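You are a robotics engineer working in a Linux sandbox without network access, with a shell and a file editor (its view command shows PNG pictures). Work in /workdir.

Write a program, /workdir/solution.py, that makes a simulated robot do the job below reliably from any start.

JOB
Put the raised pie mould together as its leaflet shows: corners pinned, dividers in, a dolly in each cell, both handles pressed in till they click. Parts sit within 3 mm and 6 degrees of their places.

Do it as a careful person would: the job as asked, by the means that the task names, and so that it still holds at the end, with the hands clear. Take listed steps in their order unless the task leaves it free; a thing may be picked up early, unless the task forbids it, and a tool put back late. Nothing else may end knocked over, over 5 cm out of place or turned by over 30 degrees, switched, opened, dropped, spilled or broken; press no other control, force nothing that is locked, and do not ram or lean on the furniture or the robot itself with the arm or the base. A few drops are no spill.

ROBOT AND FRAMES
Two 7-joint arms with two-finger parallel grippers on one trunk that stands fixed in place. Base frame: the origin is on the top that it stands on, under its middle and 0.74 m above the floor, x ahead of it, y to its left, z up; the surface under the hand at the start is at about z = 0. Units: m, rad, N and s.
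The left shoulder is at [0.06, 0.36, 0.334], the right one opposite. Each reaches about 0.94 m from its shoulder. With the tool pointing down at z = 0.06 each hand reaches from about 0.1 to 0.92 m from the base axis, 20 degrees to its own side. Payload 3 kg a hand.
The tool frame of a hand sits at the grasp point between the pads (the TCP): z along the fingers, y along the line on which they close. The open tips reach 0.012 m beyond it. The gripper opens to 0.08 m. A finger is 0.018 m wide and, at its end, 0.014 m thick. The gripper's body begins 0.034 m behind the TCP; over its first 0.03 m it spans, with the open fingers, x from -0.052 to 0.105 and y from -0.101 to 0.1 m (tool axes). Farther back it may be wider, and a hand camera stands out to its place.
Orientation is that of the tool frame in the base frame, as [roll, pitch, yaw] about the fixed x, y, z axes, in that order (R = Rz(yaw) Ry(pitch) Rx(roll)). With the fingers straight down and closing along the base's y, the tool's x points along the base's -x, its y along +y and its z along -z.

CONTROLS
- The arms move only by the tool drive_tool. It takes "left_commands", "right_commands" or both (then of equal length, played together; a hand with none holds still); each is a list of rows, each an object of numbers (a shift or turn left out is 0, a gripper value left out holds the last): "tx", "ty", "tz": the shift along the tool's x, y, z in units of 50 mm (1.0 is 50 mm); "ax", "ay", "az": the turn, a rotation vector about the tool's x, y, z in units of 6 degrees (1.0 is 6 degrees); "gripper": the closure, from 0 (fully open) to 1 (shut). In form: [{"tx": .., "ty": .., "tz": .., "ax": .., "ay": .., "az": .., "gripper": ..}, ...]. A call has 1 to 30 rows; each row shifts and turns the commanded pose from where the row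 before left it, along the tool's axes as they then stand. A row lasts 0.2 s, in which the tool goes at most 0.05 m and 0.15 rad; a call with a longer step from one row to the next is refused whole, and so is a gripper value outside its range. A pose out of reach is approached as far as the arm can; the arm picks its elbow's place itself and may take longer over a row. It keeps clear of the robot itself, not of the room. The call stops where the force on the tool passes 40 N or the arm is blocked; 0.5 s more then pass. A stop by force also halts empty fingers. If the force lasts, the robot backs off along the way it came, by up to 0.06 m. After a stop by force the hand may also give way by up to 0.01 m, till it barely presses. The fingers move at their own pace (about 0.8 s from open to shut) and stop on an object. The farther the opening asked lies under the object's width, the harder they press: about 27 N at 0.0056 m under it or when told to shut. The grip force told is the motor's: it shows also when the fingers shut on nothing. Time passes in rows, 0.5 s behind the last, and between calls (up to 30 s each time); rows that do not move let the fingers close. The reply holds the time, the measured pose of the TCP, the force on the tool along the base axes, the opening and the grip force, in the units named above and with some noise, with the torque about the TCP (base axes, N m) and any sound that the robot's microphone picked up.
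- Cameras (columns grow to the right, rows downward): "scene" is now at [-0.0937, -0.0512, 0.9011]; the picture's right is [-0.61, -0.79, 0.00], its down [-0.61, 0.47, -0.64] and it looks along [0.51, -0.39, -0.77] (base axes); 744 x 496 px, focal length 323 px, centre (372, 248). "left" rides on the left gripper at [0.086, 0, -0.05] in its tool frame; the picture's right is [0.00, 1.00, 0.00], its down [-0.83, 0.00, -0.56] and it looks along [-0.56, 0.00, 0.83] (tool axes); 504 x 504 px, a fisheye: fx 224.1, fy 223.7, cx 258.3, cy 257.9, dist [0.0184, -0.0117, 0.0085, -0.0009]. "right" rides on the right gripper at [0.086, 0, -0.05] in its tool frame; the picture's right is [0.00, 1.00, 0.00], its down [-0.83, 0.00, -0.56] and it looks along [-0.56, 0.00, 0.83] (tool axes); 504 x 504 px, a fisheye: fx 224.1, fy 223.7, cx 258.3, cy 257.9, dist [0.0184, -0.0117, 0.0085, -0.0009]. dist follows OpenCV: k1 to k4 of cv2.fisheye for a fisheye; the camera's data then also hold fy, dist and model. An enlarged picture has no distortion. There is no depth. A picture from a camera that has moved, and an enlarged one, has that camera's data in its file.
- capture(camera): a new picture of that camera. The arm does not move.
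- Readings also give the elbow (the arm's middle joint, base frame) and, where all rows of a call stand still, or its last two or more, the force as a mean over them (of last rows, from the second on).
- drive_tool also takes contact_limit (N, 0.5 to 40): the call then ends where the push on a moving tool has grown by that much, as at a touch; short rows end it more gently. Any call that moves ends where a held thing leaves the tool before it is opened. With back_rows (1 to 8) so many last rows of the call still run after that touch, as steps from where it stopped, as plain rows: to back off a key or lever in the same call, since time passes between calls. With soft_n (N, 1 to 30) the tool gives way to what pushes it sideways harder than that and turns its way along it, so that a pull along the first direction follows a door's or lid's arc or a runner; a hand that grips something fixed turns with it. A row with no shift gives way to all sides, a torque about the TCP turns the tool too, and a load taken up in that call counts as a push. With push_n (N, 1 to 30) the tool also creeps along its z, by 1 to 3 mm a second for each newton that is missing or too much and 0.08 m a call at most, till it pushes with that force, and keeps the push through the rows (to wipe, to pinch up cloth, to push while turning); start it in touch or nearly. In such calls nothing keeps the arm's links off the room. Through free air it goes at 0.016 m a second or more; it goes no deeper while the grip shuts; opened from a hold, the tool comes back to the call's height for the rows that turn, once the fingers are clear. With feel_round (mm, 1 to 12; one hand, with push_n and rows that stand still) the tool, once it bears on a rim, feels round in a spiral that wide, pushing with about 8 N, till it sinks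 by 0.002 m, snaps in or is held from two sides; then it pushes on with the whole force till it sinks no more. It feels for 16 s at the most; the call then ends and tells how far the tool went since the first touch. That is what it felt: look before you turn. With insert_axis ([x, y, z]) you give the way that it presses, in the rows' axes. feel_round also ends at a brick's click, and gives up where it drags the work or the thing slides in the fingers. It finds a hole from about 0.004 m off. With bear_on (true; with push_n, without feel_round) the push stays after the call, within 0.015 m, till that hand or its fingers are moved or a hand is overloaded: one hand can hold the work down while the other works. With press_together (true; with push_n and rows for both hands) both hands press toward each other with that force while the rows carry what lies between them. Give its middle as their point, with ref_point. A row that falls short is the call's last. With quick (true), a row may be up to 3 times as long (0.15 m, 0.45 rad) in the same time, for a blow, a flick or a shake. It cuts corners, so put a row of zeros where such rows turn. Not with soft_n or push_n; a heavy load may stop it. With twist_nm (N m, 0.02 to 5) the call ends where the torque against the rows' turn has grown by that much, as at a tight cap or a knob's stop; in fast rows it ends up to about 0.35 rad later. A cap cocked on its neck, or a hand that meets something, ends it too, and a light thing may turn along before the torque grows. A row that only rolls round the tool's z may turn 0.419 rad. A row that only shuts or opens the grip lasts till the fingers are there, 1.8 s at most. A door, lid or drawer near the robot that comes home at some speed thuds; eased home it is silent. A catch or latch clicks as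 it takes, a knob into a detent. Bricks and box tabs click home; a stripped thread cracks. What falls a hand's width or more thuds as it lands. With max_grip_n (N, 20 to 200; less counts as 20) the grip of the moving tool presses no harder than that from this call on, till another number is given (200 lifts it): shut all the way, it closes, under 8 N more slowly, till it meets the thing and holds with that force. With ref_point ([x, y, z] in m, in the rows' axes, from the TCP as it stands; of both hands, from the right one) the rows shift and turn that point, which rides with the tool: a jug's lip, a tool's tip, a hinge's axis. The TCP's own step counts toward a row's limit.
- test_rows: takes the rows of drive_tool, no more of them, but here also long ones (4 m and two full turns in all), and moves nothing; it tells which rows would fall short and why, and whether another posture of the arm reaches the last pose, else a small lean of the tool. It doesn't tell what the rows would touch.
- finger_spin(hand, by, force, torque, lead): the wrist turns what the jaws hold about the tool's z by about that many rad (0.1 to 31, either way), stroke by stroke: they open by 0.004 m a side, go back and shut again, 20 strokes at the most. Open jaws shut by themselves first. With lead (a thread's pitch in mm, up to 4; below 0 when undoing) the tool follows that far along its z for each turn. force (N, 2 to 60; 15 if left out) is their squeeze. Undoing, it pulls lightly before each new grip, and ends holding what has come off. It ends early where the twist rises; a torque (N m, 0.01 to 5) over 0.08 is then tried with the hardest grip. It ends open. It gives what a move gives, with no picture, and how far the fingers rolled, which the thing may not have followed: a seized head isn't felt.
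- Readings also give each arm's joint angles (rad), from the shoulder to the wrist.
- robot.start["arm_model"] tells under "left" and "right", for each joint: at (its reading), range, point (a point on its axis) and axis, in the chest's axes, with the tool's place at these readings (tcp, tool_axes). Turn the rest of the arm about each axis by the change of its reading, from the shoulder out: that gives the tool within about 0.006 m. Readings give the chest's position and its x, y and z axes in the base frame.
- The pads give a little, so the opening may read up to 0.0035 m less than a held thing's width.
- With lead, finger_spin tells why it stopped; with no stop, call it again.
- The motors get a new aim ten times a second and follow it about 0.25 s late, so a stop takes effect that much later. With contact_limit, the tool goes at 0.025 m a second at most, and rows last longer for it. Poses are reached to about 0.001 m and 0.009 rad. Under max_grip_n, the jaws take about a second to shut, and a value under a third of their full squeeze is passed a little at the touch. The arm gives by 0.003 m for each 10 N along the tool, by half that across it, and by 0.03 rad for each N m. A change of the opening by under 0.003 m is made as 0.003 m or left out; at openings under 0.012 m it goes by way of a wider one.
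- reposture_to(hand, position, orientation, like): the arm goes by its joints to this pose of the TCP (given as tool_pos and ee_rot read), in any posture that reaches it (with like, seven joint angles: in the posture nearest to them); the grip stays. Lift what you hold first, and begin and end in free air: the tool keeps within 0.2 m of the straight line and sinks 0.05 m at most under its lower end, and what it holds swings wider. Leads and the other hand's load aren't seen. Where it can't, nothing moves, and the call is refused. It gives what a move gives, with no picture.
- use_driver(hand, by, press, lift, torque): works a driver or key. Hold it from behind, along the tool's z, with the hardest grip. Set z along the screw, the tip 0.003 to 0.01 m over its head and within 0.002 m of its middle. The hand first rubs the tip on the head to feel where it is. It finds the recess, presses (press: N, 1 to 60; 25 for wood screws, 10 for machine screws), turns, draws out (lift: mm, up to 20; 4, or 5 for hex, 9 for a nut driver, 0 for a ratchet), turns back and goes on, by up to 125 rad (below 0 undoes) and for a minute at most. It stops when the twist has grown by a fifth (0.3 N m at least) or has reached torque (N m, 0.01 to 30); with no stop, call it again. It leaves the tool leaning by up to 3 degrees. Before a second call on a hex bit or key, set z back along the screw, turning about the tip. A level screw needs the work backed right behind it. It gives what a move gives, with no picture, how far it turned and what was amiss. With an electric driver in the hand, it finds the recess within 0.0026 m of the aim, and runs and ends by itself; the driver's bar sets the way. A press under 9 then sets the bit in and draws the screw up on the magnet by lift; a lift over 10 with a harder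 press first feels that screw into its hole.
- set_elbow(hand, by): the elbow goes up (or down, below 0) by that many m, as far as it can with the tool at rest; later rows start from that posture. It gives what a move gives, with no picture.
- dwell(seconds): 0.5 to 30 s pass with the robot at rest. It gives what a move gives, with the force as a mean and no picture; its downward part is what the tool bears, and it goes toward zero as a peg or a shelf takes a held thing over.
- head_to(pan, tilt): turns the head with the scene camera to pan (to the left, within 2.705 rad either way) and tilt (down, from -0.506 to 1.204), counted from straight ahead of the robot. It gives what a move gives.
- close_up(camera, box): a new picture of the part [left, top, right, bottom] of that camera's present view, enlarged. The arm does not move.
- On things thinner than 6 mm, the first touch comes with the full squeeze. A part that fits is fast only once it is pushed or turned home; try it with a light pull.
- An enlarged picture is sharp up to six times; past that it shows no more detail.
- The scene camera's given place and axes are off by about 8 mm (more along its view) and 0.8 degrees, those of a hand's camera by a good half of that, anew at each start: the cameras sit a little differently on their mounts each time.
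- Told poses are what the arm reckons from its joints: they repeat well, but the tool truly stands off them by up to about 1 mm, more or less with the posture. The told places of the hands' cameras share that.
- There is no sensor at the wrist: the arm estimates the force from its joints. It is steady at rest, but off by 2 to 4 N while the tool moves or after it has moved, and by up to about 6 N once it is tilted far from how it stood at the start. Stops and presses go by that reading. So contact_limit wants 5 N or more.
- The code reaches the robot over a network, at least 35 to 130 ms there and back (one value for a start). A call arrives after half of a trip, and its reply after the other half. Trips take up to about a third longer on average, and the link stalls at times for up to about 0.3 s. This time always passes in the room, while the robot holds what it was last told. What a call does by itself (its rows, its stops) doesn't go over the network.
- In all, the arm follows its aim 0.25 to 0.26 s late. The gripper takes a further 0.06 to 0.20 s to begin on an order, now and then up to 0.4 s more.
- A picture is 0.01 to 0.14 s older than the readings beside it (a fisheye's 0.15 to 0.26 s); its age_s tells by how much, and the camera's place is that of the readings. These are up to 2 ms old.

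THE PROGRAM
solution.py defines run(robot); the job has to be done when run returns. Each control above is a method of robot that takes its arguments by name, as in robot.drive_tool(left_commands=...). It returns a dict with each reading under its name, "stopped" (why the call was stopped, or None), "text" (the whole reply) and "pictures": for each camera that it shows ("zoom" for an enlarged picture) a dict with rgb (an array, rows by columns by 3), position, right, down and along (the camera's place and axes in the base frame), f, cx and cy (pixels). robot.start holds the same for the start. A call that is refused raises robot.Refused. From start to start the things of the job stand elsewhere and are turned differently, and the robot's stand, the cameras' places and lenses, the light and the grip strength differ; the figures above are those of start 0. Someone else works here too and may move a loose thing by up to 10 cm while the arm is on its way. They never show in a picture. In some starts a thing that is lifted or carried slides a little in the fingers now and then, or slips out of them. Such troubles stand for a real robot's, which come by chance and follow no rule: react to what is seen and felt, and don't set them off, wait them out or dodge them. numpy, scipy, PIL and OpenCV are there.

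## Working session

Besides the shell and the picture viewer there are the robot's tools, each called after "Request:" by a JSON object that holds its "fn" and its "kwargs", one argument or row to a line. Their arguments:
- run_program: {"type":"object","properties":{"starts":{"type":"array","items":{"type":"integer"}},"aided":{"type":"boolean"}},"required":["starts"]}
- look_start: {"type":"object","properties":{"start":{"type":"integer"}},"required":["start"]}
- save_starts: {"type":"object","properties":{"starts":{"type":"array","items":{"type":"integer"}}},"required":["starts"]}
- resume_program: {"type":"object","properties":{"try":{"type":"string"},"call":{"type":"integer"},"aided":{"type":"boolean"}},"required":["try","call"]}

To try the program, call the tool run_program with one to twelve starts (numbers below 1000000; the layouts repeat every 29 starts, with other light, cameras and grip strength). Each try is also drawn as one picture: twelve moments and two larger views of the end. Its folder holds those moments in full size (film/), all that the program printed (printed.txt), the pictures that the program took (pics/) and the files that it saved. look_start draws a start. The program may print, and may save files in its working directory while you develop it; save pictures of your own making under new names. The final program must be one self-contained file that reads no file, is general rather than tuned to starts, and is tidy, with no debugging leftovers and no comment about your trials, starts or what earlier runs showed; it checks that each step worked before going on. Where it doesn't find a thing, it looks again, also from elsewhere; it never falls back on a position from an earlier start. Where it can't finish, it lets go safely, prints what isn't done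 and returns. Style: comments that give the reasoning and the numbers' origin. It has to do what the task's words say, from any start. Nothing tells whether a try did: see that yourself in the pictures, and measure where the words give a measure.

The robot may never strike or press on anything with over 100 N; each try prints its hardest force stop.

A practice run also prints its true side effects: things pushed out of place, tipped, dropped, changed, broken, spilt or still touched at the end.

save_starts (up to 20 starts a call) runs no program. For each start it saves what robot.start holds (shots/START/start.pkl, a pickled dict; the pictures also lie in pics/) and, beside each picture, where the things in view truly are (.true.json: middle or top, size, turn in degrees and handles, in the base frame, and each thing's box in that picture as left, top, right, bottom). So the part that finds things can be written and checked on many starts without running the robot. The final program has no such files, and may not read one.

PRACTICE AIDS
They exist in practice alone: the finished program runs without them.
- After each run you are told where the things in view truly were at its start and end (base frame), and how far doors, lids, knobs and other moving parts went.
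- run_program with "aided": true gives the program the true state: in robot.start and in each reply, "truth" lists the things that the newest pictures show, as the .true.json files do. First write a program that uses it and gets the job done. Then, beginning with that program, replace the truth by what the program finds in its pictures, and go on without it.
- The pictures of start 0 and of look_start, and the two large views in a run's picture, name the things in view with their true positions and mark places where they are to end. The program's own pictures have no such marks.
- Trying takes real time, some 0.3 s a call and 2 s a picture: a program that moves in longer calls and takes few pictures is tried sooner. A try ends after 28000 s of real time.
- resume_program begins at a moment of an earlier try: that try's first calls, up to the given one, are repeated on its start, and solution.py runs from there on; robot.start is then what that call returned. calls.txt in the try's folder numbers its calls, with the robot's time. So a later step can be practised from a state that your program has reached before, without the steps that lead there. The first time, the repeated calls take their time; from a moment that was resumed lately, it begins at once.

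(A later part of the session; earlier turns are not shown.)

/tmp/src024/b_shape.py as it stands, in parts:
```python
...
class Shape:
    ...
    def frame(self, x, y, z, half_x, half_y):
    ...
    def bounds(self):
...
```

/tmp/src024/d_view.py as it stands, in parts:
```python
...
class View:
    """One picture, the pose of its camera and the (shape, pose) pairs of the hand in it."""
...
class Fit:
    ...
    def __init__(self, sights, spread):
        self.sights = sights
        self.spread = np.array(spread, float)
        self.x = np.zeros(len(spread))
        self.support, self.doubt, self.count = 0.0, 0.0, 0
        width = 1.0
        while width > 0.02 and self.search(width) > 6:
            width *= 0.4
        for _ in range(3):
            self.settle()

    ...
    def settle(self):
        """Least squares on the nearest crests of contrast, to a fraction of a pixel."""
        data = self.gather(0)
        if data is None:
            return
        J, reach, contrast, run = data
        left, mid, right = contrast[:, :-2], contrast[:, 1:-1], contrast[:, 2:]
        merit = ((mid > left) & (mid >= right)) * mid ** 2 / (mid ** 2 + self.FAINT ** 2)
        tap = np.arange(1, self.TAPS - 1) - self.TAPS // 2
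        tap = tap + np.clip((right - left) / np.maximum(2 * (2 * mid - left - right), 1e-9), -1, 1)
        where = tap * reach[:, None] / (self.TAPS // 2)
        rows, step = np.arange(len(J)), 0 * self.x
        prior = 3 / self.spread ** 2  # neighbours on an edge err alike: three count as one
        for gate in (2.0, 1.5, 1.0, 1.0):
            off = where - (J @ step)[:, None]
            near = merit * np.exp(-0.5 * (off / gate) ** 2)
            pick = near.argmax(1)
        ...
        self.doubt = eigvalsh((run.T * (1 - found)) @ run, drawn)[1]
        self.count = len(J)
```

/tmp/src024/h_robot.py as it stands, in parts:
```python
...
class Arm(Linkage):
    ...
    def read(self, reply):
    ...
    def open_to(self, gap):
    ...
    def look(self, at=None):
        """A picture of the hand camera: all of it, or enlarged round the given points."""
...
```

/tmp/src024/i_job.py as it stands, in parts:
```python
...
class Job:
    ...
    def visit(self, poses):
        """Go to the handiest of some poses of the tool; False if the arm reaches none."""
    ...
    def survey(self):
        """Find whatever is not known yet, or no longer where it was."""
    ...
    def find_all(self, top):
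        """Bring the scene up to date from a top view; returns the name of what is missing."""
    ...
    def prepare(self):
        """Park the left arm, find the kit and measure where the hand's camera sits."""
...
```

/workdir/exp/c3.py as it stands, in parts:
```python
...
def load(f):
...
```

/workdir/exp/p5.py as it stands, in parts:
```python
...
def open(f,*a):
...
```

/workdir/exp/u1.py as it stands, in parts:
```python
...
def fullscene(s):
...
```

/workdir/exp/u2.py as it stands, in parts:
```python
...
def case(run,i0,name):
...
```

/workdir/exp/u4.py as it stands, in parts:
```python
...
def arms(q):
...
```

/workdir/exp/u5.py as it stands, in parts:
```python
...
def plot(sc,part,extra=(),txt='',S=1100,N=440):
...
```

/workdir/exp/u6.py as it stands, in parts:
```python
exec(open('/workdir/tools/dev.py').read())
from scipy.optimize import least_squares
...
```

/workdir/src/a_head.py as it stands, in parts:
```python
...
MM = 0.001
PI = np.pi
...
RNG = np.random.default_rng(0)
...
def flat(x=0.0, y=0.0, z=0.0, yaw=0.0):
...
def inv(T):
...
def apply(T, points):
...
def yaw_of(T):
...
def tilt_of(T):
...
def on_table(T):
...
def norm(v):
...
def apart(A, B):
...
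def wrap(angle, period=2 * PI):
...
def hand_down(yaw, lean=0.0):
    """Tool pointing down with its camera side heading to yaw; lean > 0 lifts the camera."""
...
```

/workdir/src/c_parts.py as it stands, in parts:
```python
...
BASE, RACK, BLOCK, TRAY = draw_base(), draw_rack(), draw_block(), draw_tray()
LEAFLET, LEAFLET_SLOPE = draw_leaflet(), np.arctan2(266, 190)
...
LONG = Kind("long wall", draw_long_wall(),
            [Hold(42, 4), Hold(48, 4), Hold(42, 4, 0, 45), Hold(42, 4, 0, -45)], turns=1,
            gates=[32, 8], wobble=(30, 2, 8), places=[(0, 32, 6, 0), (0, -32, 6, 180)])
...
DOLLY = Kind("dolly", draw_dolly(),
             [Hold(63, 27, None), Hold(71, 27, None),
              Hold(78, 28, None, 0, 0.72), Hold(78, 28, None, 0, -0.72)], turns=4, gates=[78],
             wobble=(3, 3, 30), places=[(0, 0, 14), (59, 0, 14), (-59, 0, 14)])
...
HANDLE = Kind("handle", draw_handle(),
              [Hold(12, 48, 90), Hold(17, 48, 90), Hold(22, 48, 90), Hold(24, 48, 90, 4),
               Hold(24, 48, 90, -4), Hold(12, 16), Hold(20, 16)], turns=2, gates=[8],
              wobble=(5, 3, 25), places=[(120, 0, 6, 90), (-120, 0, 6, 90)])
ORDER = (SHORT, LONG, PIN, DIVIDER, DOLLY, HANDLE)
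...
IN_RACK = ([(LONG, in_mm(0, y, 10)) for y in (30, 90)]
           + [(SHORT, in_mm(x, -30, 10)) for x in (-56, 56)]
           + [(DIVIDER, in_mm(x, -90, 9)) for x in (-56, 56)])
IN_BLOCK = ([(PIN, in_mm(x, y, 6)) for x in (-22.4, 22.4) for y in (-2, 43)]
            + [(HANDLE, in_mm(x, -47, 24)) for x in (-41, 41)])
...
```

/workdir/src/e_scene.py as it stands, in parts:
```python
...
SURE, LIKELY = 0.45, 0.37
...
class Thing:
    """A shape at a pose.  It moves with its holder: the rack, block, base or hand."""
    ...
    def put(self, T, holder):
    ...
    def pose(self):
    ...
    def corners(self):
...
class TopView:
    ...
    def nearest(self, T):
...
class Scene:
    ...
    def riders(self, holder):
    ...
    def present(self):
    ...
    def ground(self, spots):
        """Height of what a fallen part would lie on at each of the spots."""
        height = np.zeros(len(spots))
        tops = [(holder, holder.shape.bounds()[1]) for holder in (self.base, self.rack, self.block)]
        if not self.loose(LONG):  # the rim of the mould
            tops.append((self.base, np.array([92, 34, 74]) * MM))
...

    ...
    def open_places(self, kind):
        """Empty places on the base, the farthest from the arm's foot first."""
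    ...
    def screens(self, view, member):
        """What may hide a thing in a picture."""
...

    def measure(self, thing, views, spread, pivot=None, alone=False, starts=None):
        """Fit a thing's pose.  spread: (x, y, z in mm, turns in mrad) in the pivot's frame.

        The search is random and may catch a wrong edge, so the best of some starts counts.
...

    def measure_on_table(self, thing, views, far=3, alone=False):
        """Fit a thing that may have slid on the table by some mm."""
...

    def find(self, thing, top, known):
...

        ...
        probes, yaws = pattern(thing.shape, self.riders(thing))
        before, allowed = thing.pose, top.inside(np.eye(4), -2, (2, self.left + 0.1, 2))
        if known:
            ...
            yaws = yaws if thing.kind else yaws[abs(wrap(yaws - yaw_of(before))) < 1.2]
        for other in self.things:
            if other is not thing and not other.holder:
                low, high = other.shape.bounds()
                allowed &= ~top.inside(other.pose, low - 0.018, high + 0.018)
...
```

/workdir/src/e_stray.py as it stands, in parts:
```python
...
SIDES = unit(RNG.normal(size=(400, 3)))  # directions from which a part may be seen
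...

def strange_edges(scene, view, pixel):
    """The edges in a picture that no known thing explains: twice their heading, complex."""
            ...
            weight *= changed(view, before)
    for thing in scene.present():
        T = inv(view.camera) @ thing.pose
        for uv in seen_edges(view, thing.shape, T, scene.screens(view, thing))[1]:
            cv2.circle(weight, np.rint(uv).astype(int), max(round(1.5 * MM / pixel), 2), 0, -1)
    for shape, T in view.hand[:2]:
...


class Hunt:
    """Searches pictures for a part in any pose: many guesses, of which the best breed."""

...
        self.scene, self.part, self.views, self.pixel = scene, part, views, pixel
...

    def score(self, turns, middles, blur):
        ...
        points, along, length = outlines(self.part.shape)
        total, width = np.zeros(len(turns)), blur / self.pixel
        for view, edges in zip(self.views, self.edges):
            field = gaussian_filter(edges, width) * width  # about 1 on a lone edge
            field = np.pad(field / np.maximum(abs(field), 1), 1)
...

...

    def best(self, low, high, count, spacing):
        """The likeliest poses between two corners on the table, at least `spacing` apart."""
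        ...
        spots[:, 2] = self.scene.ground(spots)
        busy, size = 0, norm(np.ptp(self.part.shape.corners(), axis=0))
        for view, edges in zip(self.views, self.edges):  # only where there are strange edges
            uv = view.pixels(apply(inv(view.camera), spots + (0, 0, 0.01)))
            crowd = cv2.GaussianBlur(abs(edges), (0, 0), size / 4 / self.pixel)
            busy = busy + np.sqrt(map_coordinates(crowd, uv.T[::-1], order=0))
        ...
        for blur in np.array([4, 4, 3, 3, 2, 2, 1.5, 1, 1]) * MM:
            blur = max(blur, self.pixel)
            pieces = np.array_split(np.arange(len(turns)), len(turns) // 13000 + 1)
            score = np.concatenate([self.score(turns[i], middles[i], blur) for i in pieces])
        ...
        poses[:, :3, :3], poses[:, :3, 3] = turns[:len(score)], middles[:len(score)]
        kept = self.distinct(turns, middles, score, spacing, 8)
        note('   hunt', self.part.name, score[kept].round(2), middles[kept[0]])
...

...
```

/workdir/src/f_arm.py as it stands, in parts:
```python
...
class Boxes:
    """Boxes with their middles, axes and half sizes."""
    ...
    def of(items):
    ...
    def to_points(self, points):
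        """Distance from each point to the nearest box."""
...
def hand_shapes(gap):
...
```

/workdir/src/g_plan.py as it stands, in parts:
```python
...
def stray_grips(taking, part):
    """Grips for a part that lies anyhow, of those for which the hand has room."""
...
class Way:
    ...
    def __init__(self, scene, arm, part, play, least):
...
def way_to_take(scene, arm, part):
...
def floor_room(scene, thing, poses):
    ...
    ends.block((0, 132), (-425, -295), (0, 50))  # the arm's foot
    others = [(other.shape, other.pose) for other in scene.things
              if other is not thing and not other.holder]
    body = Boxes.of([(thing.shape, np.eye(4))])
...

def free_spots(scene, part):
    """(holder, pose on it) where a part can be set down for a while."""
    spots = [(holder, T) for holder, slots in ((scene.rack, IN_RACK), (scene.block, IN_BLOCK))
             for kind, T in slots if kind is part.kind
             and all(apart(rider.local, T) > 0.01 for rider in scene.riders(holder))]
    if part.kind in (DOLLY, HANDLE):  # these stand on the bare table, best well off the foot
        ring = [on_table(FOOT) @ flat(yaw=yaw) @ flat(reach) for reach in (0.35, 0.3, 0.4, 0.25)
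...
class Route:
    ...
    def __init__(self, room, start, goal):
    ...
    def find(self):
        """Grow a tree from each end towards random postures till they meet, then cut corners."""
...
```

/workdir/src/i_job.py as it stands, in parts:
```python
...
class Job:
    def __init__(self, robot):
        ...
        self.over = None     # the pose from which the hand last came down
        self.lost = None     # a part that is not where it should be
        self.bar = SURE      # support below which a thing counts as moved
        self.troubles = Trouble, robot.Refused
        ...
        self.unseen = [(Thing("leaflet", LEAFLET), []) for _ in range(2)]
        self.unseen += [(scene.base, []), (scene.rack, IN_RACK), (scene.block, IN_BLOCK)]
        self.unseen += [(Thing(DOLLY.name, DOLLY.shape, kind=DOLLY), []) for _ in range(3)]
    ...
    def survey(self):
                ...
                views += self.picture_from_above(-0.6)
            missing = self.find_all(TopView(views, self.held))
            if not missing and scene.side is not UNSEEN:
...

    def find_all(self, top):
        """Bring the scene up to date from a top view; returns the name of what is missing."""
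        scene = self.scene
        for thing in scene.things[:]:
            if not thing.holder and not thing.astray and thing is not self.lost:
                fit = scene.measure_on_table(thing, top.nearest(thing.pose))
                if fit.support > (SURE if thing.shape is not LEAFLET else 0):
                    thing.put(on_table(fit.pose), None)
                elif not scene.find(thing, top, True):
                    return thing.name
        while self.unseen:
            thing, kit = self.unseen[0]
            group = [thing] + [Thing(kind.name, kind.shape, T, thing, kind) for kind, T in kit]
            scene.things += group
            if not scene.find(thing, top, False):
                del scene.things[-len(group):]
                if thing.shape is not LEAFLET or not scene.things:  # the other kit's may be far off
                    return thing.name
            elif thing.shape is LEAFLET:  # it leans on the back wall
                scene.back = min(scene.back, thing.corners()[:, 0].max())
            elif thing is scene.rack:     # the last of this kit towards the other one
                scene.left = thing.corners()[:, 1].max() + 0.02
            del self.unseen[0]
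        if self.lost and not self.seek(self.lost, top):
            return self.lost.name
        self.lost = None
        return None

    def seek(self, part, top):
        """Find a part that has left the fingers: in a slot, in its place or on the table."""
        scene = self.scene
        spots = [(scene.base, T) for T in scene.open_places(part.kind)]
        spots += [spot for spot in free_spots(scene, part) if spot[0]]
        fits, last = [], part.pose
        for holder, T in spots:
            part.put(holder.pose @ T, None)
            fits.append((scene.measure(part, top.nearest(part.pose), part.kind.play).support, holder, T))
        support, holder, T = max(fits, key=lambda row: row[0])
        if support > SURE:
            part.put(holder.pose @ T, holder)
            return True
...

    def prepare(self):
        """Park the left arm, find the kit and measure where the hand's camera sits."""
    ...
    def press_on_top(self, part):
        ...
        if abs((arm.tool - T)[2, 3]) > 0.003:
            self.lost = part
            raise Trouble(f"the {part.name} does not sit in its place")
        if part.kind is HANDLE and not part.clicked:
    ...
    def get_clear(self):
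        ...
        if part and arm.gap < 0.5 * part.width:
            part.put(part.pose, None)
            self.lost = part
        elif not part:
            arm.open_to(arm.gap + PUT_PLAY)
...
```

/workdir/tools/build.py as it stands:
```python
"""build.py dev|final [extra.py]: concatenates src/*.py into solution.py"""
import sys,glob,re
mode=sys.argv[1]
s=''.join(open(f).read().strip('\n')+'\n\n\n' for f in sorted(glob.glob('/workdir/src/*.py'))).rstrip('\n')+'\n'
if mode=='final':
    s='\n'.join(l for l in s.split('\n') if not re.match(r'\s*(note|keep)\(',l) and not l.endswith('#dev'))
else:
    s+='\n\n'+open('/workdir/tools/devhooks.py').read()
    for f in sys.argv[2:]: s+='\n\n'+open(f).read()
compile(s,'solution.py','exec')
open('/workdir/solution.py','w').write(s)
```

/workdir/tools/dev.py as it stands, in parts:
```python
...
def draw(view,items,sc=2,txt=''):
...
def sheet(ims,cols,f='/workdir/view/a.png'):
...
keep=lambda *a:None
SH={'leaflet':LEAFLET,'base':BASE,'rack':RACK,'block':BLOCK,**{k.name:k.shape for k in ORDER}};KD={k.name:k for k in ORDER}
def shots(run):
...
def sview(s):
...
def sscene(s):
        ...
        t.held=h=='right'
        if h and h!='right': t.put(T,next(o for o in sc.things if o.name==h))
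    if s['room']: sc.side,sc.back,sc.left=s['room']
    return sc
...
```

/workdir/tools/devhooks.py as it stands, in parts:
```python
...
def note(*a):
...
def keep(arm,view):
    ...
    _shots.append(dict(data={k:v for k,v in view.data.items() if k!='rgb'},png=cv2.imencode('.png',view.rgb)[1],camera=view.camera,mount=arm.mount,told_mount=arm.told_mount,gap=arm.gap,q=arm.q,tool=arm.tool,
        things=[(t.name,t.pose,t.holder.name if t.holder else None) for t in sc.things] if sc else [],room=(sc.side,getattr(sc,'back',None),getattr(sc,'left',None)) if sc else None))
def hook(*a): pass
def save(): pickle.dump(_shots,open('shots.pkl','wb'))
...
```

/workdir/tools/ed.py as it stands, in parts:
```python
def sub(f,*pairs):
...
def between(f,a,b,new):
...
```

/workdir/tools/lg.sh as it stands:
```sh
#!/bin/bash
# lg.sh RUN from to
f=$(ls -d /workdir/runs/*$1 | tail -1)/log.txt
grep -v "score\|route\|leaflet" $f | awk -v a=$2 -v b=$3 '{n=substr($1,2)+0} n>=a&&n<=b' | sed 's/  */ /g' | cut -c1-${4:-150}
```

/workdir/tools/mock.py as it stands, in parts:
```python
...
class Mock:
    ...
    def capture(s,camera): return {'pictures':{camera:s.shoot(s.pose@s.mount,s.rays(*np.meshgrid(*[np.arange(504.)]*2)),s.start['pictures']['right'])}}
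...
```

```bash
cd /workdir && cat > /tmp/e.py <<'EOF'
exec(open('/workdir/tools/ed.py').read())
sub('d_view.py','self.support, self.doubt, self.count = 0.0, 0.0, 0','self.support, self.doubt, self.evidence, self.count = 0.0, 0.0, 0.0, 0',
'        self.count = len(J)','        self.evidence, self.count = (found - 0.3).sum(), len(J)  # chance finds 0.3 of the edges')
sub('e_scene.py','''    def measure(self, thing, views, spread, pivot=None, alone=False, starts=None):
        """Fit a thing's pose.  spread: (x, y, z in mm, turns in mrad) in the pivot's frame.
''','''    def seats(self, part):
        """(holder, pose on it) of the empty slots and holes in the wood that take such a part."""
        return [(holder, T) for holder, slots in ((self.rack, IN_RACK), (self.block, IN_BLOCK))
                for kind, T in slots if kind is part.kind
                and all(apart(rider.local, T) > 0.01 for rider in self.riders(holder))]

    def lose(self, part):
        part.put(part.pose, None)
        part.lost, part.home = True, False

    def settle(self, part, T):
        """Note where a lost part was seen: in a slot or its place, on its feet, or astray."""
        part.put(T, None)
        part.lost = part.astray = False
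        if tilt_of(T) < 0.12:
            for holder, seat in self.seats(part) + [(self.base, P) for P in self.open_places(part.kind)]:
                off = inv(holder.pose @ seat) @ T
                askew = wrap(yaw_of(off), 2 * PI / part.kind.turns) if part.kind.turns else 0
                if norm(off[:3, 3]) < 0.005 and abs(askew) < 0.12:
                    return part.put(holder.pose @ seat, holder)
            if part.kind in (DOLLY, HANDLE) and T[2, 3] < 0.004:
                return part.put(on_table(T), None)
        part.astray = True

    def measure(self, thing, views, spread, pivot=None, alone=False, starts=None):
        """Fit a thing's pose.  spread: (x, y, z in mm, turns in mrad) in the pivot's frame.
''','''    def measure_on_table(self''','''    def measure_freely(self, part, views, guesses, far=2):
        """Fit a part that may be some mm off in any way from one of some guesses."""
        fits, before, size = [], part.pose, np.ptp(part.shape.corners(), axis=0)
        swing = 2 * far / np.sqrt(norm(size) ** 2 - size ** 2) * (1, 1, bool(part.kind.turns))
        # Only the ribs tell one face of a long wall from the other.
        for T, yaw in itertools.product(guesses, (0, PI * (part.kind is LONG))):
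            part.put(T @ flat(yaw=yaw), part.holder)
            for _ in range(2):
                fit = self.measure(part, views, (far, far, far, *swing),
                                   part.pose @ pose(part.shape.middle()), starts=[np.eye(4)])
                part.put(fit.pose, part.holder)
            fits.append(fit)
        part.put(before, part.holder)
        return max(fits, key=lambda fit: fit.evidence)

    def measure_on_table(self''',
"(2, self.left + 0.1, 2))","(2, self.left + 0.2, 2))",
'''        for other in self.things:
            if other is not thing and not other.holder:
                low''','''        for other in self.present():
            if other is not thing and not other.holder:
                low''',
'''        tops = [(holder, holder.shape.bounds()[1]) for holder in (self.base, self.rack, self.block)]
''','''        tops = [(thing, thing.shape.boxes[0][1]) for thing in self.things
                if thing.shape in (BASE, RACK, BLOCK, TRAY)]
''')
between('e_stray.py','    def best(self, low','        busy, size = 0','''    def best(self, spots, count):
        """The likeliest poses near the spots on the table, the best first."""
        spots = np.c_[spots, self.scene.ground(np.c_[spots, np.zeros(len(spots))])]
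''')
sub('e_stray.py','score, spacing, 8)','score, 0.008, 4)')
sub('g_plan.py','''    spots = [(holder, T) for holder, slots in ((scene.rack, IN_RACK), (scene.block, IN_BLOCK))
             for kind, T in slots if kind is part.kind
             and all(apart(rider.local, T) > 0.01 for rider in scene.riders(holder))]
''','''    spots = scene.seats(part)
''','for other in scene.things\n              if other is not thing','for other in scene.present()\n              if other is not thing')
between('i_job.py','    def find_all(self, top):','    def prepare(self):','''    def find_all(self, top):
        """Bring the scene up to date from a top view; returns the name of what is missing."""
        scene = self.scene
        for thing in scene.present():
            if thing.astray and not thing.holder:
                scene.lose(thing)
            elif not thing.holder:
                fit = scene.measure_on_table(thing, top.nearest(thing.pose))
                if fit.support > (0 if thing.shape in (LEAFLET, TRAY) else SURE):
                    thing.put(on_table(fit.pose), None)
                elif not scene.find(thing, top, True):
                    if not thing.kind:
                        return thing.name
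                    scene.lose(thing)
        while self.unseen:
            thing, kit = self.unseen[0]
            group = [thing] + [Thing(kind.name, kind.shape, T, thing, kind) for kind, T in kit]
            scene.things += group
            if not scene.find(thing, top, False):
                del scene.things[-len(group):]
                if thing.shape not in (LEAFLET, TRAY) or not scene.things:  # not the other kit's
                    return thing.name
            elif thing.shape is LEAFLET:  # it leans on the back wall
                scene.back = min(scene.back, thing.corners()[:, 0].max())
            elif thing.shape in (RACK, TRAY):
                scene.left = thing.corners()[:, 1].max() + 0.02
            del self.unseen[0]
        return next((part.name for part in scene.things if part.lost and not self.seek(part, top)),
                    None)

    def look_round(self, middle, size):
        """Close pictures of a spot from three sides, each about 25 degrees off the vertical."""
        views = []
        for side in np.arange(3) * 2 * PI / 3 + PI:
            for off in 0.1, 0.04:
                eye = flat(*middle[:2], 0.22 + middle[2], side) @ flat(off) @ flat(yaw=-side)
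                if self.visit([eye @ hand_down(yaw, lean) @ pose(-self.arm.mount[:3, 3])
                               for yaw in np.arange(8) * PI / 4 for lean in (0.1, 0.35)]):
                    views.append(self.arm.look(middle + size * SIDES))
                    break
        return views

    def seek(self, part, top):
        """Find a lost part, however it lies: look closely wherever it seems to be."""
        scene, size = self.scene, norm(np.ptp(part.shape.corners(), axis=0)) / 2
        for guess in itertools.islice(suspects(scene, part, top), 4):
            middle = apply(guess, part.shape.middle())
            views = self.look_round(middle, size + 0.01)
            if views:
                spots = middle[:2] + RNG.normal(0, 0.008, (3000, 2))
                guesses = [guess] + Hunt(scene, part, views).best(spots, 40000)
                fit = scene.measure_freely(part, views, guesses)
                note('SEEK', part.name, apply(fit.pose, part.shape.middle()), fit.pose[2, :3], fit.support, fit.evidence)
                if fit.support > self.bar:
                    scene.settle(part, fit.pose)
                    return True
        return False

''')
sub('i_job.py',"        self.lost = None     # a part that is not where it should be\n","",
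"(scene.rack, IN_RACK), (scene.block, IN_BLOCK)]",'(scene.rack, IN_RACK), (Thing("tray", TRAY), []),\n                        (scene.block, IN_BLOCK)]',
"            missing = self.find_all(","            scene.first_views = scene.first_views or views[:]\n            missing = self.find_all(",
"            self.lost = part\n            raise","            self.scene.lose(part)\n            raise",
"            part.put(part.pose, None)\n            self.lost = part\n","            self.scene.lose(part)\n")
sub('e_stray.py','''    def __init__(self, scene, part, views, pixel):
        self.scene, self.part, self.views, self.pixel = scene, part, views, pixel
        self.edges = [strange_edges(scene, view, pixel) for view in views]
''','''    def __init__(self, scene, part, views):
        self.scene, self.part, self.views = scene, part, views
        self.edges = [strange_edges(scene, view) for view in views]
''','total, width = np.zeros(len(turns)), blur / self.pixel','total = np.zeros(len(turns))',
'            field = gaussian_filter(edges','            width = max(blur / pixel_size(view), 1)\n            field = gaussian_filter(edges',
'size / 4 / self.pixel','size / 4 / pixel_size(view)','            blur = max(blur, self.pixel)\n','',
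'def strange_edges(scene, view, pixel):','''def pixel_size(view):
    """Of a pixel on the table, a little to the side of the camera."""
    return 1.1 * view.camera[2, 3] / view.data["f"]


def strange_edges(scene, view):''','''    for thing in scene.present():
        T = inv(view.camera) @ thing.pose
''','''    radius = max(round(1.5 * MM / pixel_size(view)), 2)
    for thing in scene.present():
        T = inv(view.camera) @ thing.pose
''','max(round(1.5 * MM / pixel), 2), 0, -1)','radius, 0, -1)')
open('/workdir/src/e_stray.py','a').write('''

def suspects(scene, part, top):
    """Yield poses in which a lost part seems to show in the pictures from above."""
    last = part.pose
    seats = scene.seats(part) + [(scene.base, T) for T in scene.open_places(part.kind)]
    for T in [last] + [holder.pose @ T for holder, T in seats]:
        part.put(T, None)
        seen = scene.measure(part, top.nearest(T), part.kind.play).support > SURE
        part.put(last, None)
        if seen:
            yield T
    hunt = Hunt(scene, part, top.views)
    spots = RNG.uniform((-0.05, scene.side, 0.001), (scene.back, scene.left, 0.001), (30000, 3))
    for leaflet in (thing for thing in scene.things if thing.shape is LEAFLET):
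        spots = spots[Boxes.of([(LEAFLET, leaflet.pose)]).to_points(spots) > 0]
    while True:
        T = hunt.best(spots[:, :2], 100000)[0]
        yield T
        spots = spots[norm(spots - apply(T, part.shape.middle())) > 0.05]
''')
sub('/workdir/tools/devhooks.py',"things=[(t.name","flags=[(t.lost,t.astray,t.home) for t in sc.things] if sc else [],lq=arm.other.q,things=[(t.name")
sub('/workdir/tools/dev.py',"'block':BLOCK,**","'block':BLOCK,'tray':TRAY,**","    if s['room']: sc.side","    for t,f in zip(sc.things,s.get('flags',[])): t.lost,t.astray,t.home=f\n    if s['room']: sc.side","if h and h!='right':","if h and h not in('left','right'):")
EOF
python /tmp/e.py; grep -n "self.lost" src/i_job.py; for r in 020_start125 020_start122 020_start127 019_start95 019_start100 018_start96 024_start131 024_start133 024_start137 024_start138; do echo $r $(grep -n "left the tool" runs/$r/calls.txt | head -1 | cut -c1-100) $(grep "left the tool" runs/$r/log.txt | head -1 | cut -c1-30); done; sed -n 22,32p runs/020_start125/calls.txt | cut -c1-200
```

```text
020_start125 [8] STOP stopped (right hand):
020_start122 [76] STOP stopped in row 2 (ri
020_start127 [67] STOP stopped (right hand)
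019_start95 [24] STOP stopped (right hand)
019_start100
018_start96 [96] STOP stopped (right hand)
024_start131 [8] STOP stopped in row 6 (rig
024_start133 [62] STOP stopped (right hand)
024_start137 [15] STOP stopped (right hand)
024_start138 [8] STOP stopped in row 6 (rig
22 43.8 s drive_tool
23 45.5 s drive_tool
24 48.1 s reposture_to
25 50.3 s reposture_to
26 52.1 s reposture_to
27 52.9 s drive_tool
28 55.0 s reposture_to
29 57.5 s reposture_to
30 59.9 s reposture_to
31 60.0 s capture
32 62.3 s reposture_to
```

```bash
cd /workdir && cat > tools/case.py <<'EOF'
# case.py RUN:SHOT[:lostname] ...: registers resume cases, prints the call numbers
import sys,json,os
f='/workdir/cases.json';C=json.load(open(f)) if os.path.exists(f) else {}
for a in sys.argv[1:]:
    run,shot,*name=a.split(':');L=[l.split() for l in open(f'/workdir/runs/{run}/calls.txt')];P=[l for l in L if l[-1] in('capture','close_up')]
    import pickle;S=pickle.load(open(f'/workdir/runs/{run}/shots.pkl','rb'));l=P[len(P)-len(S)+int(shot)]
    C[a]=[float(l[1]),S[int(shot)]['q'].tolist()];print(run,'call',l[0],'time',l[1])
json.dump(C,open(f,'w'))
EOF
cat > tools/resume.py <<'EOF'
import json
_init=Job.__init__
def _restored(job,robot):
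    if robot.start['time']<1: return _init(job,robot)
    C=json.load(open('/workdir/cases.json'));key=min(C,key=lambda k:abs(C[k][0]-robot.start['time'])*.001+norm(np.array(C[k][1])-robot.start['right_joint angles']))
    run,shot,*name=key.split(':');S=pickle.load(open(f'/workdir/runs/{run}/shots.pkl','rb'));s=S[int(shot)];note('CASE',key,robot.start['time'],C[key][0])
    for c in ('right','left'): robot.start.setdefault('pictures',{}).update(robot.capture(camera=c)['pictures'])
    _init(job,robot);sc=job.scene;job.arm.mount=s['mount'];job.arm.calibrated=True
    job.unseen=[] if any(n=='tray' for n,T,h in s['things']) else [(Thing('tray',TRAY),[])]
    sc.side,sc.back,sc.left=s['room'];KD={k.name:k for k in ORDER};H=dict(base=sc.base,rack=sc.rack,block=sc.block,tray=Thing('tray',TRAY),right=job.arm,left=job.arm.other)
    for n,T,h in s['things']:
        t=H.get(n) or Thing(n,KD[n].shape if n in KD else LEAFLET,kind=KD.get(n));t.put(T,None);sc.things.append(t)
    for t,(n,T,h) in zip(sc.things,s['things']):
        if h: t.put(T,H[h]);t.home=t.clicked=h=='base'
        if h in('left','right'): t.taken=t.local;t.width=H[h].gap
    for t,f in zip(sc.things,s.get('flags',[])): t.lost,t.astray,t.home=f
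    if name: sc.lose(max((t for t in sc.things if t.name==name[0] and not t.holder),key=lambda t:t.pose[2,3]))
    for x in S[:8]:
        if x['data'].get('model')=='fisheye' and abs(x['tool'][2,3]-.34)<.01 and x['gap']<.05 and not x['things']:
            sc.first_views.append(View({**x['data'],'rgb':cv2.imdecode(x['png'],1)},x['camera']));_shots.append(x)
Job.__init__=_restored
EOF
cat > exp/x7.py <<'EOF'
def _asm(self):
    self.arm.open_to(.04);self.survey()
Job.assemble=_asm
Job.withdraw=lambda s:None
EOF
python tools/case.py "020_start125:8:short wall" 020_start122:76:dolly 020_start127:67:dolly "019_start95:24:long wall" "019_start100:27:long wall" 018_start96:96:handle "024_start131:8:short wall" 024_start133:62:divider "024_start137:15:short wall" "024_start138:8:short wall"; python tools/build.py dev tools/resume.py exp/x7.py; tools/lg.sh 019_start100 22 27
```

```text
020_start125 call 31 time 60.0
020_start122 call 318 time 521.0
020_start127 call 284 time 453.5
019_start95 call 93 time 172.4
019_start100 call 108 time 221.0
018_start96 call 429 time 684.6
024_start131 call 26 time 53.7
024_start133 call 275 time 493.7
024_start137 call 55 time 122.2
024_start138 call 26 time 53.2
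[22] fit long wall held [ 0.1 0.2 -0.4 -1.9 -5.9 -4.7] sup 0.79 0.80 n 379
[22] fit long wall held [ 0. 0.2 -0.6 -1.8 -4.1 -4.6] sup 0.78 0.78 n 379
[22] fit long wall held [ 0.1 0.2 -0.1 -4. -9.5 -4.7] sup 0.79 0.79 n 380
[23] fit base [-0.8 -0.7 -0.1 -0.3 0.7 -6.4] sup 0.81 0.81 n 628
[24] fit long wall held [ 0.2 0.2 0.1 -1.3 -9. -3.4] sup 0.77 0.78 n 376
[24] fit long wall held [ 0.4 0.2 1.4 -0.4 -21.3 -3.3] sup 0.77 0.78 n 380
[24] fit long wall held [ 0.4 0.2 1.4 -0.8 -22.7 -3.2] sup 0.77 0.79 n 377
[24] fit base alone [ 0. 0. 0.1 0.2 -0.7 1. ] sup 0.65 0.65 n 854
[24] miss [-0.5 -0.8 0.3] lag [ 0.6 -0.1] [ 2. -1. 3.] [-1.3 -0.7 -0.6]
[24] miss [-0.4 0.5 0.6] lag [-0.2 -0.8] [ 2. -1. 3.] [-0.5 -0.7 -1.4]
[24] miss [-0.1 -0.6 0.7] lag [-0.4 0. ] [ 2. -1. 3.] [-1.1 -1.5 -0.7]
[24] binds [-1.181 -0.466 4.888] [ 0.8 -0.1 -0.5]
[24] FEEL time: 178.6 right joints allow a turn about the tool's z of: [3.142, -3.316] the right tool went since the first touch: [-0.0011, -0.0027, -
[24] seat [ 0.528 2.797 -1.811] [ 6. -0.4 5.9]
[24] eased [ 0.528 2.797 -1.811] [ 5.2 -0.5 5.1]
[25] fit long wall [ 0.9 2.8 0.7 1.5 -0. -7.4] sup 0.71 0.72 n 485
[25] patted 0.00015181965306425294 [ 1.1 -4.1 0.2]
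[25] tow 8.183281572999746 [ 0.03 -0.06] 0.15
[26] fit base [ -4.3 -1.9 0.1 -0.4 3.9 -12.4] sup 0.63 0.64 n 1098
[27] fit long wall [ 0.6 1.3 0.2 29.5 -0. -0.3] sup 0.23 0.24 n 472
[27] TROUBLE the long wall is not under the fingers
```

Request:
{"fn": "resume_program", "kwargs": {
  "try": "020_start125",
  "call": 31
}}

```text
start 125: the program ran to its end; ended at 151 s after 45 calls; force stops 0; side effects: none; picture: runs/025_start125/film.png
truly, at the start (base frame, m): mould base middle [0.272, -0.398, 0.007], turned 175.0 degrees; long mould wall middle [0.351, -0.081, 0.044], turned -97.0 degrees; short mould wall middle [0.298, -0.018, 0.044], turned -97.0 degrees; copper divider middle [0.238, -0.011, 0.048], turned -97.0 degrees; long mould wall middle [0.41, -0.088, 0.044], turned -97.0 degrees; short mould wall middle [0.285, -0.13, 0.044], turned -97.0 degrees; copper divider middle [0.225, -0.122, 0.048], turned -97.0 degrees; corner pin middle [0.426, -0.525, 0.048], turned -89.0 degrees; corner pin middle [0.426, -0.568, 0.048], turned -89.0 degrees; corner pin middle [0.472, -0.523, 0.048], turned -89.0 degrees; corner pin middle [0.472, -0.567, 0.048], turned -89.0 degrees; pie dolly middle [0.189, -0.534, 0.045], turned -35.0 degrees; pie dolly middle [0.547, -0.598, 0.045], turned -131.0 degrees; pie dolly middle [0.29, -0.564, 0.045], turned -4.0 degrees; mould handle middle [0.381, -0.506, 0.043], turned 1.0 degrees; mould handle middle [0.382, -0.588, 0.043], turned 1.0 degrees
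truly, at the end (base frame, m): mould base middle [0.272, -0.398, 0.007], turned 175.0 degrees; long mould wall middle [0.351, -0.081, 0.044], turned -97.0 degrees; short mould wall middle [0.32, -0.458, 0.015], turned 106.0 degrees; copper divider middle [0.238, -0.011, 0.048], turned -97.0 degrees; long mould wall middle [0.41, -0.088, 0.044], turned -97.0 degrees; short mould wall middle [0.285, -0.13, 0.044], turned -97.0 degrees; copper divider middle [0.225, -0.122, 0.048], turned -97.0 degrees; corner pin middle [0.426, -0.525, 0.048], turned -89.0 degrees; corner pin middle [0.426, -0.568, 0.048], turned -89.0 degrees; corner pin middle [0.472, -0.523, 0.048], turned -89.0 degrees; corner pin middle [0.472, -0.567, 0.048], turned -89.0 degrees; pie dolly middle [0.189, -0.534, 0.045], turned -35.0 degrees; pie dolly middle [0.547, -0.598, 0.045], turned -131.0 degrees; pie dolly middle [0.29, -0.564, 0.045], turned -4.0 degrees; mould handle middle [0.381, -0.506, 0.043], turned 1.0 degrees; mould handle middle [0.382, -0.588, 0.043], turned 1.0 degrees
The mould is together: every part is in its place and both handles have clicked.
```

```bash
cd /workdir; grep -v "score\|route" runs/025_start125/log.txt | tail -18 | cut -c1-170
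```

```text
[25]    fit short wall  [  0.1   0.9   0.  -22.   -0.6 -77.9] sup 0.53 0.53 n 1385
[25]    fit short wall  [ 0.   0.  -0.  -0.5 -0.1  0.1] sup 0.53 0.53 n 1385
[25]    fit short wall  [  0.2   1.1   0.2 -20.8  -0.1 -76.6] sup 0.52 0.52 n 1386
[25]    fit short wall  [ 0.  -0.1 -0.2 -1.8 -0.5 -1.2] sup 0.53 0.53 n 1385
[25]    fit short wall  [  0.1   0.6  -0.  -29.9   9.9  -1.2] sup 0.53 0.53 n 1386
[25]    fit short wall  [-0.   0.   0.  -0.6 -0.3  0.8] sup 0.53 0.54 n 1386
[25]    fit short wall  [  0.1   0.6  -0.  -30.5  10.   -0.9] sup 0.53 0.53 n 1387
[25]    fit short wall  [ 0.   0.  -0.  -0.5  0.   0.3] sup 0.53 0.53 n 1385
[25]    fit short wall  [ -3.4   5.3  -0.2 -26.5  10.5 -35.5] sup 0.42 0.42 n 1335
[25]    fit short wall  [  0.1   0.9  -0.2  22.4   4.5 -43.9] sup 0.53 0.54 n 1385
[25]    fit short wall  [ -1.9   3.9   0.   -3.4  13.7 -59.4] sup 0.33 0.33 n 1274
[25]    fit short wall  [ -1.5   2.2  -0.6  -0.9   0.3 -21.3] sup 0.53 0.53 n 1385
[25]    fit short wall  [  0.4  -0.6   0.4  26.  -20.2 -76.5] sup 0.38 0.38 n 649
[25]    fit short wall  [ 0.1 -0.5  0.1  5.4 -1.2 -7. ] sup 0.38 0.38 n 650
[25]    fit short wall  [ -0.3  -0.6  -0.2 -36.    7.5 -15.6] sup 0.38 0.38 n 664
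[25]    fit short wall  [  0.1  -1.    0.1  -5.4  -1.4 -31.1] sup 0.38 0.38 n 658
[25] SEEK short wall [ 0.32  -0.459  0.015] [-0.233  0.968 -0.095] 0.5333840233482403 340.3520528042428
[25] cpu 53.412930268000004
```

Request:
{"fn": "resume_program", "kwargs": {
  "try": "024_start131",
  "call": 26
}}

```text
start 131: the program ran to its end; ended at 209 s after 63 calls; force stops 0; side effects: none; picture: runs/026_start131/film.png
truly, at the start (base frame, m): mould base middle [0.33, -0.205, 0.007], turned -90.0 degrees; long mould wall middle [0.362, 0.055, 0.044], turned -88.0 degrees; short mould wall middle [0.3, 0.109, 0.044], turned -88.0 degrees; copper divider middle [0.24, 0.106, 0.048], turned -88.0 degrees; long mould wall middle [0.422, 0.057, 0.044], turned -88.0 degrees; short mould wall middle [0.304, -0.003, 0.044], turned -88.0 degrees; copper divider middle [0.244, -0.006, 0.048], turned -88.0 degrees; corner pin middle [0.364, -0.46, 0.048], turned -89.0 degrees; corner pin middle [0.364, -0.503, 0.048], turned -89.0 degrees; corner pin middle [0.41, -0.458, 0.048], turned -89.0 degrees; corner pin middle [0.41, -0.502, 0.048], turned -89.0 degrees; pie dolly middle [0.166, -0.47, 0.045], turned 171.0 degrees; pie dolly middle [0.2, -0.24, 0.045], turned -16.0 degrees; pie dolly middle [0.435, -0.256, 0.045], turned -82.0 degrees; mould handle middle [0.319, -0.442, 0.043], turned 1.0 degrees; mould handle middle [0.32, -0.524, 0.043], turned 1.0 degrees
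truly, at the end (base frame, m): mould base middle [0.33, -0.205, 0.007], turned -90.0 degrees; long mould wall middle [0.365, 0.055, 0.044], turned -88.0 degrees; short mould wall middle [0.329, 0.129, 0.04], turned -82.0 degrees; copper divider middle [0.24, 0.106, 0.048], turned -88.0 degrees; long mould wall middle [0.422, 0.057, 0.044], turned -88.0 degrees; short mould wall middle [0.304, -0.003, 0.044], turned -88.0 degrees; copper divider middle [0.245, -0.005, 0.048], turned -88.0 degrees; corner pin middle [0.364, -0.46, 0.048], turned -89.0 degrees; corner pin middle [0.364, -0.503, 0.048], turned -89.0 degrees; corner pin middle [0.41, -0.458, 0.048], turned -89.0 degrees; corner pin middle [0.41, -0.502, 0.048], turned -89.0 degrees; pie dolly middle [0.166, -0.47, 0.045], turned 171.0 degrees; pie dolly middle [0.2, -0.24, 0.045], turned -16.0 degrees; pie dolly middle [0.435, -0.256, 0.045], turned -82.0 degrees; mould handle middle [0.319, -0.442, 0.043], turned 1.0 degrees; mould handle middle [0.32, -0.524, 0.043], turned 1.0 degrees
Not finished, because the short wall is not to be seen. Not in place: 2 x short wall, 2 x long wall, 4 x pin, 2 x divider, 3 x dolly, 2 x handle.
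```

Request:
{"fn": "resume_program", "kwargs": {
  "try": "024_start138",
  "call": 26
}}

```text
start 138: the program ran to its end; ended at 73 s after 15 calls; force stops 0; side effects: none; picture: runs/027_start138/film.png
truly, at the start (base frame, m): mould base middle [0.363, -0.169, 0.007], turned -75.0 degrees; long mould wall middle [0.397, 0.105, 0.044], turned -90.0 degrees; short mould wall middle [0.337, 0.161, 0.044], turned -90.0 degrees; copper divider middle [0.277, 0.16, 0.048], turned -90.0 degrees; long mould wall middle [0.457, 0.105, 0.044], turned -90.0 degrees; short mould wall middle [0.338, 0.049, 0.044], turned -90.0 degrees; copper divider middle [0.278, 0.048, 0.048], turned -90.0 degrees; corner pin middle [0.422, -0.459, 0.048], turned -99.0 degrees; corner pin middle [0.414, -0.502, 0.048], turned -99.0 degrees; corner pin middle [0.468, -0.466, 0.048], turned -99.0 degrees; corner pin middle [0.46, -0.509, 0.048], turned -99.0 degrees; pie dolly middle [0.205, -0.196, 0.045], turned -113.0 degrees; pie dolly middle [0.211, -0.287, 0.045], turned -121.0 degrees; pie dolly middle [0.184, -0.493, 0.045], turned 52.0 degrees; mould handle middle [0.381, -0.433, 0.043], turned -9.0 degrees; mould handle middle [0.367, -0.514, 0.043], turned -9.0 degrees
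truly, at the end (base frame, m): mould base middle [0.363, -0.169, 0.007], turned -75.0 degrees; long mould wall middle [0.397, 0.105, 0.044], turned -90.0 degrees; short mould wall middle [0.317, 0.191, 0.022], turned -108.0 degrees; copper divider middle [0.275, 0.16, 0.048], turned -90.0 degrees; long mould wall middle [0.457, 0.105, 0.044], turned -90.0 degrees; short mould wall middle [0.338, 0.049, 0.044], turned -90.0 degrees; copper divider middle [0.278, 0.048, 0.048], turned -90.0 degrees; corner pin middle [0.422, -0.459, 0.048], turned -99.0 degrees; corner pin middle [0.414, -0.502, 0.048], turned -99.0 degrees; corner pin middle [0.468, -0.466, 0.048], turned -99.0 degrees; corner pin middle [0.46, -0.509, 0.048], turned -99.0 degrees; pie dolly middle [0.205, -0.196, 0.045], turned -113.0 degrees; pie dolly middle [0.211, -0.287, 0.045], turned -121.0 degrees; pie dolly middle [0.184, -0.493, 0.045], turned 52.0 degrees; mould handle middle [0.381, -0.433, 0.043], turned -9.0 degrees; mould handle middle [0.367, -0.514, 0.043], turned -9.0 degrees
The mould is together: every part is in its place and both handles have clicked.
```

Request:
{"fn": "resume_program", "kwargs": {
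  "try": "019_start95",
  "call": 93
}}

```text
start 95: the program ran to its end; ended at 256 s after 39 calls; force stops 0; side effects: none; picture: runs/028_start95/film.png
truly, at the start (base frame, m): mould base middle [0.277, -0.462, 0.007], turned -5.0 degrees; long mould wall middle [0.286, -0.164, 0.044], turned -77.0 degrees; short mould wall middle [0.215, -0.123, 0.044], turned -77.0 degrees; copper divider middle [0.157, -0.136, 0.048], turned -77.0 degrees; long mould wall middle [0.345, -0.15, 0.044], turned -77.0 degrees; short mould wall middle [0.24, -0.232, 0.044], turned -77.0 degrees; copper divider middle [0.182, -0.245, 0.048], turned -77.0 degrees; corner pin middle [0.424, -0.619, 0.048], turned -78.0 degrees; corner pin middle [0.432, -0.661, 0.048], turned -78.0 degrees; corner pin middle [0.469, -0.608, 0.048], turned -78.0 degrees; corner pin middle [0.477, -0.651, 0.048], turned -78.0 degrees; pie dolly middle [0.447, -0.326, 0.045], turned -96.0 degrees; pie dolly middle [0.187, -0.609, 0.045], turned 44.0 degrees; pie dolly middle [0.298, -0.665, 0.045], turned 15.0 degrees; mould handle middle [0.376, -0.608, 0.043], turned 12.0 degrees; mould handle middle [0.393, -0.689, 0.043], turned 12.0 degrees
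truly, at the end (base frame, m): mould base middle [0.367, -0.469, 0.007], turned -5.0 degrees; long mould wall middle [0.286, -0.164, 0.044], turned -77.0 degrees; short mould wall middle [0.456, -0.477, 0.04], turned 84.0 degrees; copper divider middle [0.157, -0.136, 0.048], turned -77.0 degrees; long mould wall middle [0.422, -0.424, 0.016], turned -127.0 degrees; short mould wall middle [0.277, -0.461, 0.04], turned 85.0 degrees; copper divider middle [0.182, -0.245, 0.048], turned -77.0 degrees; corner pin middle [0.424, -0.619, 0.048], turned -78.0 degrees; corner pin middle [0.432, -0.661, 0.048], turned -78.0 degrees; corner pin middle [0.469, -0.608, 0.048], turned -78.0 degrees; corner pin middle [0.477, -0.651, 0.048], turned -78.0 degrees; pie dolly middle [0.444, -0.32, 0.045], turned -92.0 degrees; pie dolly middle [0.187, -0.609, 0.045], turned 44.0 degrees; pie dolly middle [0.298, -0.665, 0.045], turned 15.0 degrees; mould handle middle [0.376, -0.608, 0.043], turned 12.0 degrees; mould handle middle [0.393, -0.689, 0.043], turned 12.0 degrees
The mould is together: every part is in its place and both handles have clicked.
```

```bash
cd /workdir && ls runs | tail -4; for r in $(ls runs | tail -4); do grep "SEEK\|hunt\|TROUBLE\|Error" runs/$r/log.txt; done
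cat > exp/u9.py <<'EOF'
exec(open('/workdir/exp/u5.py').read().split("\nif __name__")[0])
import os
def sought(run):
    S=shots(run);sc=fullscene(S[-1]);part=next(t for t in sc.things if t.lost);V=[sview(s) for s in S[-3:]];f=f'/tmp/pose_{run}.npy'
    if not os.path.exists(f):
        m=np.array(re.findall(r'SEEK.*?\[(.*?)\]',open(glob.glob(f'/workdir/runs/{run}/log.txt')[0]).read())[-1].split(),float)
        np.save(f,sc.measure_freely(part,V,Hunt(sc,part,V).best(m[:2]+RNG.normal(0,.008,(3000,2)),40000)).pose)
    sc.settle(part,np.load(f));return sc,part,arms(S[-1]['q']),V
if __name__=='__main__':
  ims=[]
  for run in sys.argv[1:]:
    sc,part,arm,V=sought(run);w=way_to_take(sc,arm,part);G=stray_grips(w,part)
    ok=[(i,g) for i,g in enumerate(G[:500]) if len(w(part.pose@g[1],g[2])[0])];print(run,len(G),len(ok),[(i,round(g[0],1),g[2]) for i,g in ok[:1]])
    ims+=[draw(v,[(part.shape,inv(v.camera)@part.pose,sc.screens(v,part))],.66) for v in V]+[plot(sc,part,[(s,part.pose@g[1]@T,(0,0,255)) for i,g in ok[:1] for s,T in hand_shapes(g[2]+.01)],txt=run,S=800,N=330)]
  sheet(ims,4)
EOF
OMP_NUM_THREADS=1 python exp/u9.py $(ls runs | tail -4)
```

```text
025_start125
026_start131
027_start138
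028_start95
[7]    hunt short wall [0.08 0.07] [ 0.321 -0.459  0.013]
[10]    hunt short wall [0.31 0.25] [ 0.321 -0.459  0.013]
[10] SEEK short wall [ 0.32  -0.458  0.014] [-0.23   0.969 -0.093] 0.4472009468511673 214.09729594915854
[10]    hunt short wall [0.03 0.03 0.02 0.02] [ 0.333 -0.508  0.008]
[13]    hunt short wall [0.1  0.09 0.09 0.09] [ 0.36  -0.508 -0.001]
[13] SEEK short wall [ 0.362 -0.512 -0.002] [-0.228 -0.973  0.038] 0.2611887519832634 5.852501261768525
[13]    hunt short wall [0.03 0.02 0.02 0.02] [0.285 0.216 0.053]
[16]    hunt short wall [0.17 0.16 0.16 0.16] [0.315 0.212 0.012]
[16] SEEK short wall [0.287 0.214 0.053] [ 0.992 -0.078 -0.104] 0.2534777004479442 4.592682250831425
[16]    hunt short wall [0.02 0.02 0.02 0.02] [0.288 0.172 0.049]
[19]    hunt short wall [0.14 0.13 0.12 0.12] [0.316 0.208 0.022]
[19] SEEK short wall [0.318 0.209 0.024] [ 0.321 -0.944  0.076] 0.0 0.0
[22]    hunt short wall [0.1  0.08] [ 0.32  -0.458  0.014]
[25]    hunt short wall [0.3  0.24 0.24] [ 0.32  -0.458  0.014]
[25] SEEK short wall [ 0.32  -0.459  0.015] [-0.233  0.968 -0.095] 0.5333840233482403 340.3520528042428
[7]    hunt short wall [0.09 0.08 0.08 0.08] [0.376 0.029 0.051]
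[10]    hunt short wall [0.08 0.08 0.07 0.07] [0.382 0.03  0.043]
[10] SEEK short wall [0.381 0.031 0.042] [-0.864  0.161  0.476] 0.2515625896756514 28.915702577641532
[10]    hunt short wall [0.09 0.09 0.09 0.08] [0.377 0.03  0.048]
[13]    hunt short wall [0.09 0.08 0.07 0.07] [0.364 0.053 0.046]
[13] SEEK short wall [0.367 0.03  0.045] [-0.002  0.036  0.999] 0.3334957009067311 107.23141619557605
[13]    hunt short wall [0.08 0.08 0.08 0.08] [0.376 0.049 0.054]
[16]    hunt short wall [0.08 0.08 0.07 0.07] [0.365 0.053 0.05 ]
[16] SEEK short wall [0.366 0.05  0.046] [-0.007  0.036  0.999] 0.2770551511355908 114.75847402655913
[16]    hunt short wall [0.08 0.07 0.07 0.07] [0.377 0.021 0.063]
[19]    hunt short wall [0.1  0.09 0.09 0.08] [0.363 0.027 0.061]
[19] SEEK short wall [ 0.366 -0.003  0.045] [0.001 0.098 0.995] 0.3359240505510582 100.23171496722293
[22]    hunt short wall [0.06 0.06 0.06 0.06] [0.376 0.028 0.041]
[25]    hunt short wall [0.08 0.08 0.08 0.07] [0.379 0.043 0.041]
[25] SEEK short wall [0.377 0.045 0.036] [ 0.009 -0.333  0.943] 0.3313391134723562 37.7782109855397
[25]    hunt short wall [0.06 0.06 0.06 0.05] [0.377 0.052 0.052]
[28]    hunt short wall [0.09 0.09 0.08 0.08] [0.364 0.061 0.044]
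[28] SEEK short wall [0.367 0.065 0.044] [-0.002  0.006  1.   ] 0.2850733023980005 87.74376673912349
[28]    hunt short wall [0.05 0.05 0.05 0.05] [0.343 0.111 0.012]
[31]    hunt short wall [0.24 0.14] [0.328 0.128 0.042]
[31] SEEK short wall [0.328 0.128 0.042] [0.005 0.798 0.602] 0.4494453877016421 208.87206112125793
[31]    hunt short wall [0.06 0.06 0.06 0.06] [0.377 0.071 0.041]
[34]    hunt short wall [0.08 0.08 0.08 0.08] [0.385 0.073 0.069]
[34] SEEK short wall [0.376 0.06  0.031] [-0.01  -0.069  0.998] 0.27616010449371664 89.67288904720415
[7]    hunt short wall [0.06 0.05 0.05 0.05] [0.318 0.194 0.021]
[10]    hunt short wall [0.28 0.21] [0.318 0.193 0.023]
[10] SEEK short wall [0.318 0.192 0.022] [-0.126 -0.991 -0.052] 0.49573393290674883 244.51664200558804
[9]    hunt long wall [0.05 0.05] [ 0.42  -0.425  0.011]
[12]    hunt long wall [0.13 0.13 0.12] [ 0.422 -0.426  0.014]
[12] SEEK long wall [ 0.423 -0.425  0.019] [ 0.062 -0.998  0.026] 0.4287228656179862 228.50306424273617
[12]    hunt long wall [0.02 0.02 0.02 0.02] [-0.013 -0.044  0.064]
[13]    hunt long wall [0.18 0.16 0.16 0.16] [ 0.017 -0.038  0.087]
[13] SEEK long wall [-0.005 -0.029  0.099] [-0.931 -0.286 -0.225] 0.30644384114941514 101.0253845760783
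[13]    hunt long wall [0.02 0.02 0.02 0.02] [-0.002 -0.106  0.064]
[16]    hunt long wall [0.1  0.08 0.08 0.08] [-0.039 -0.124 -0.017]
[16] SEEK long wall [-0.039 -0.123 -0.017] [-0.003  0.915  0.404] 0.48453375435281576 155.7647368947582
025_start125 512 497 [(0, np.float64(2.3), np.float64(0.068))]
026_start131 870 500 [(0, np.float64(0.9), np.float64(0.048))]
027_start138 0 0 []
028_start95 0 0 []
```

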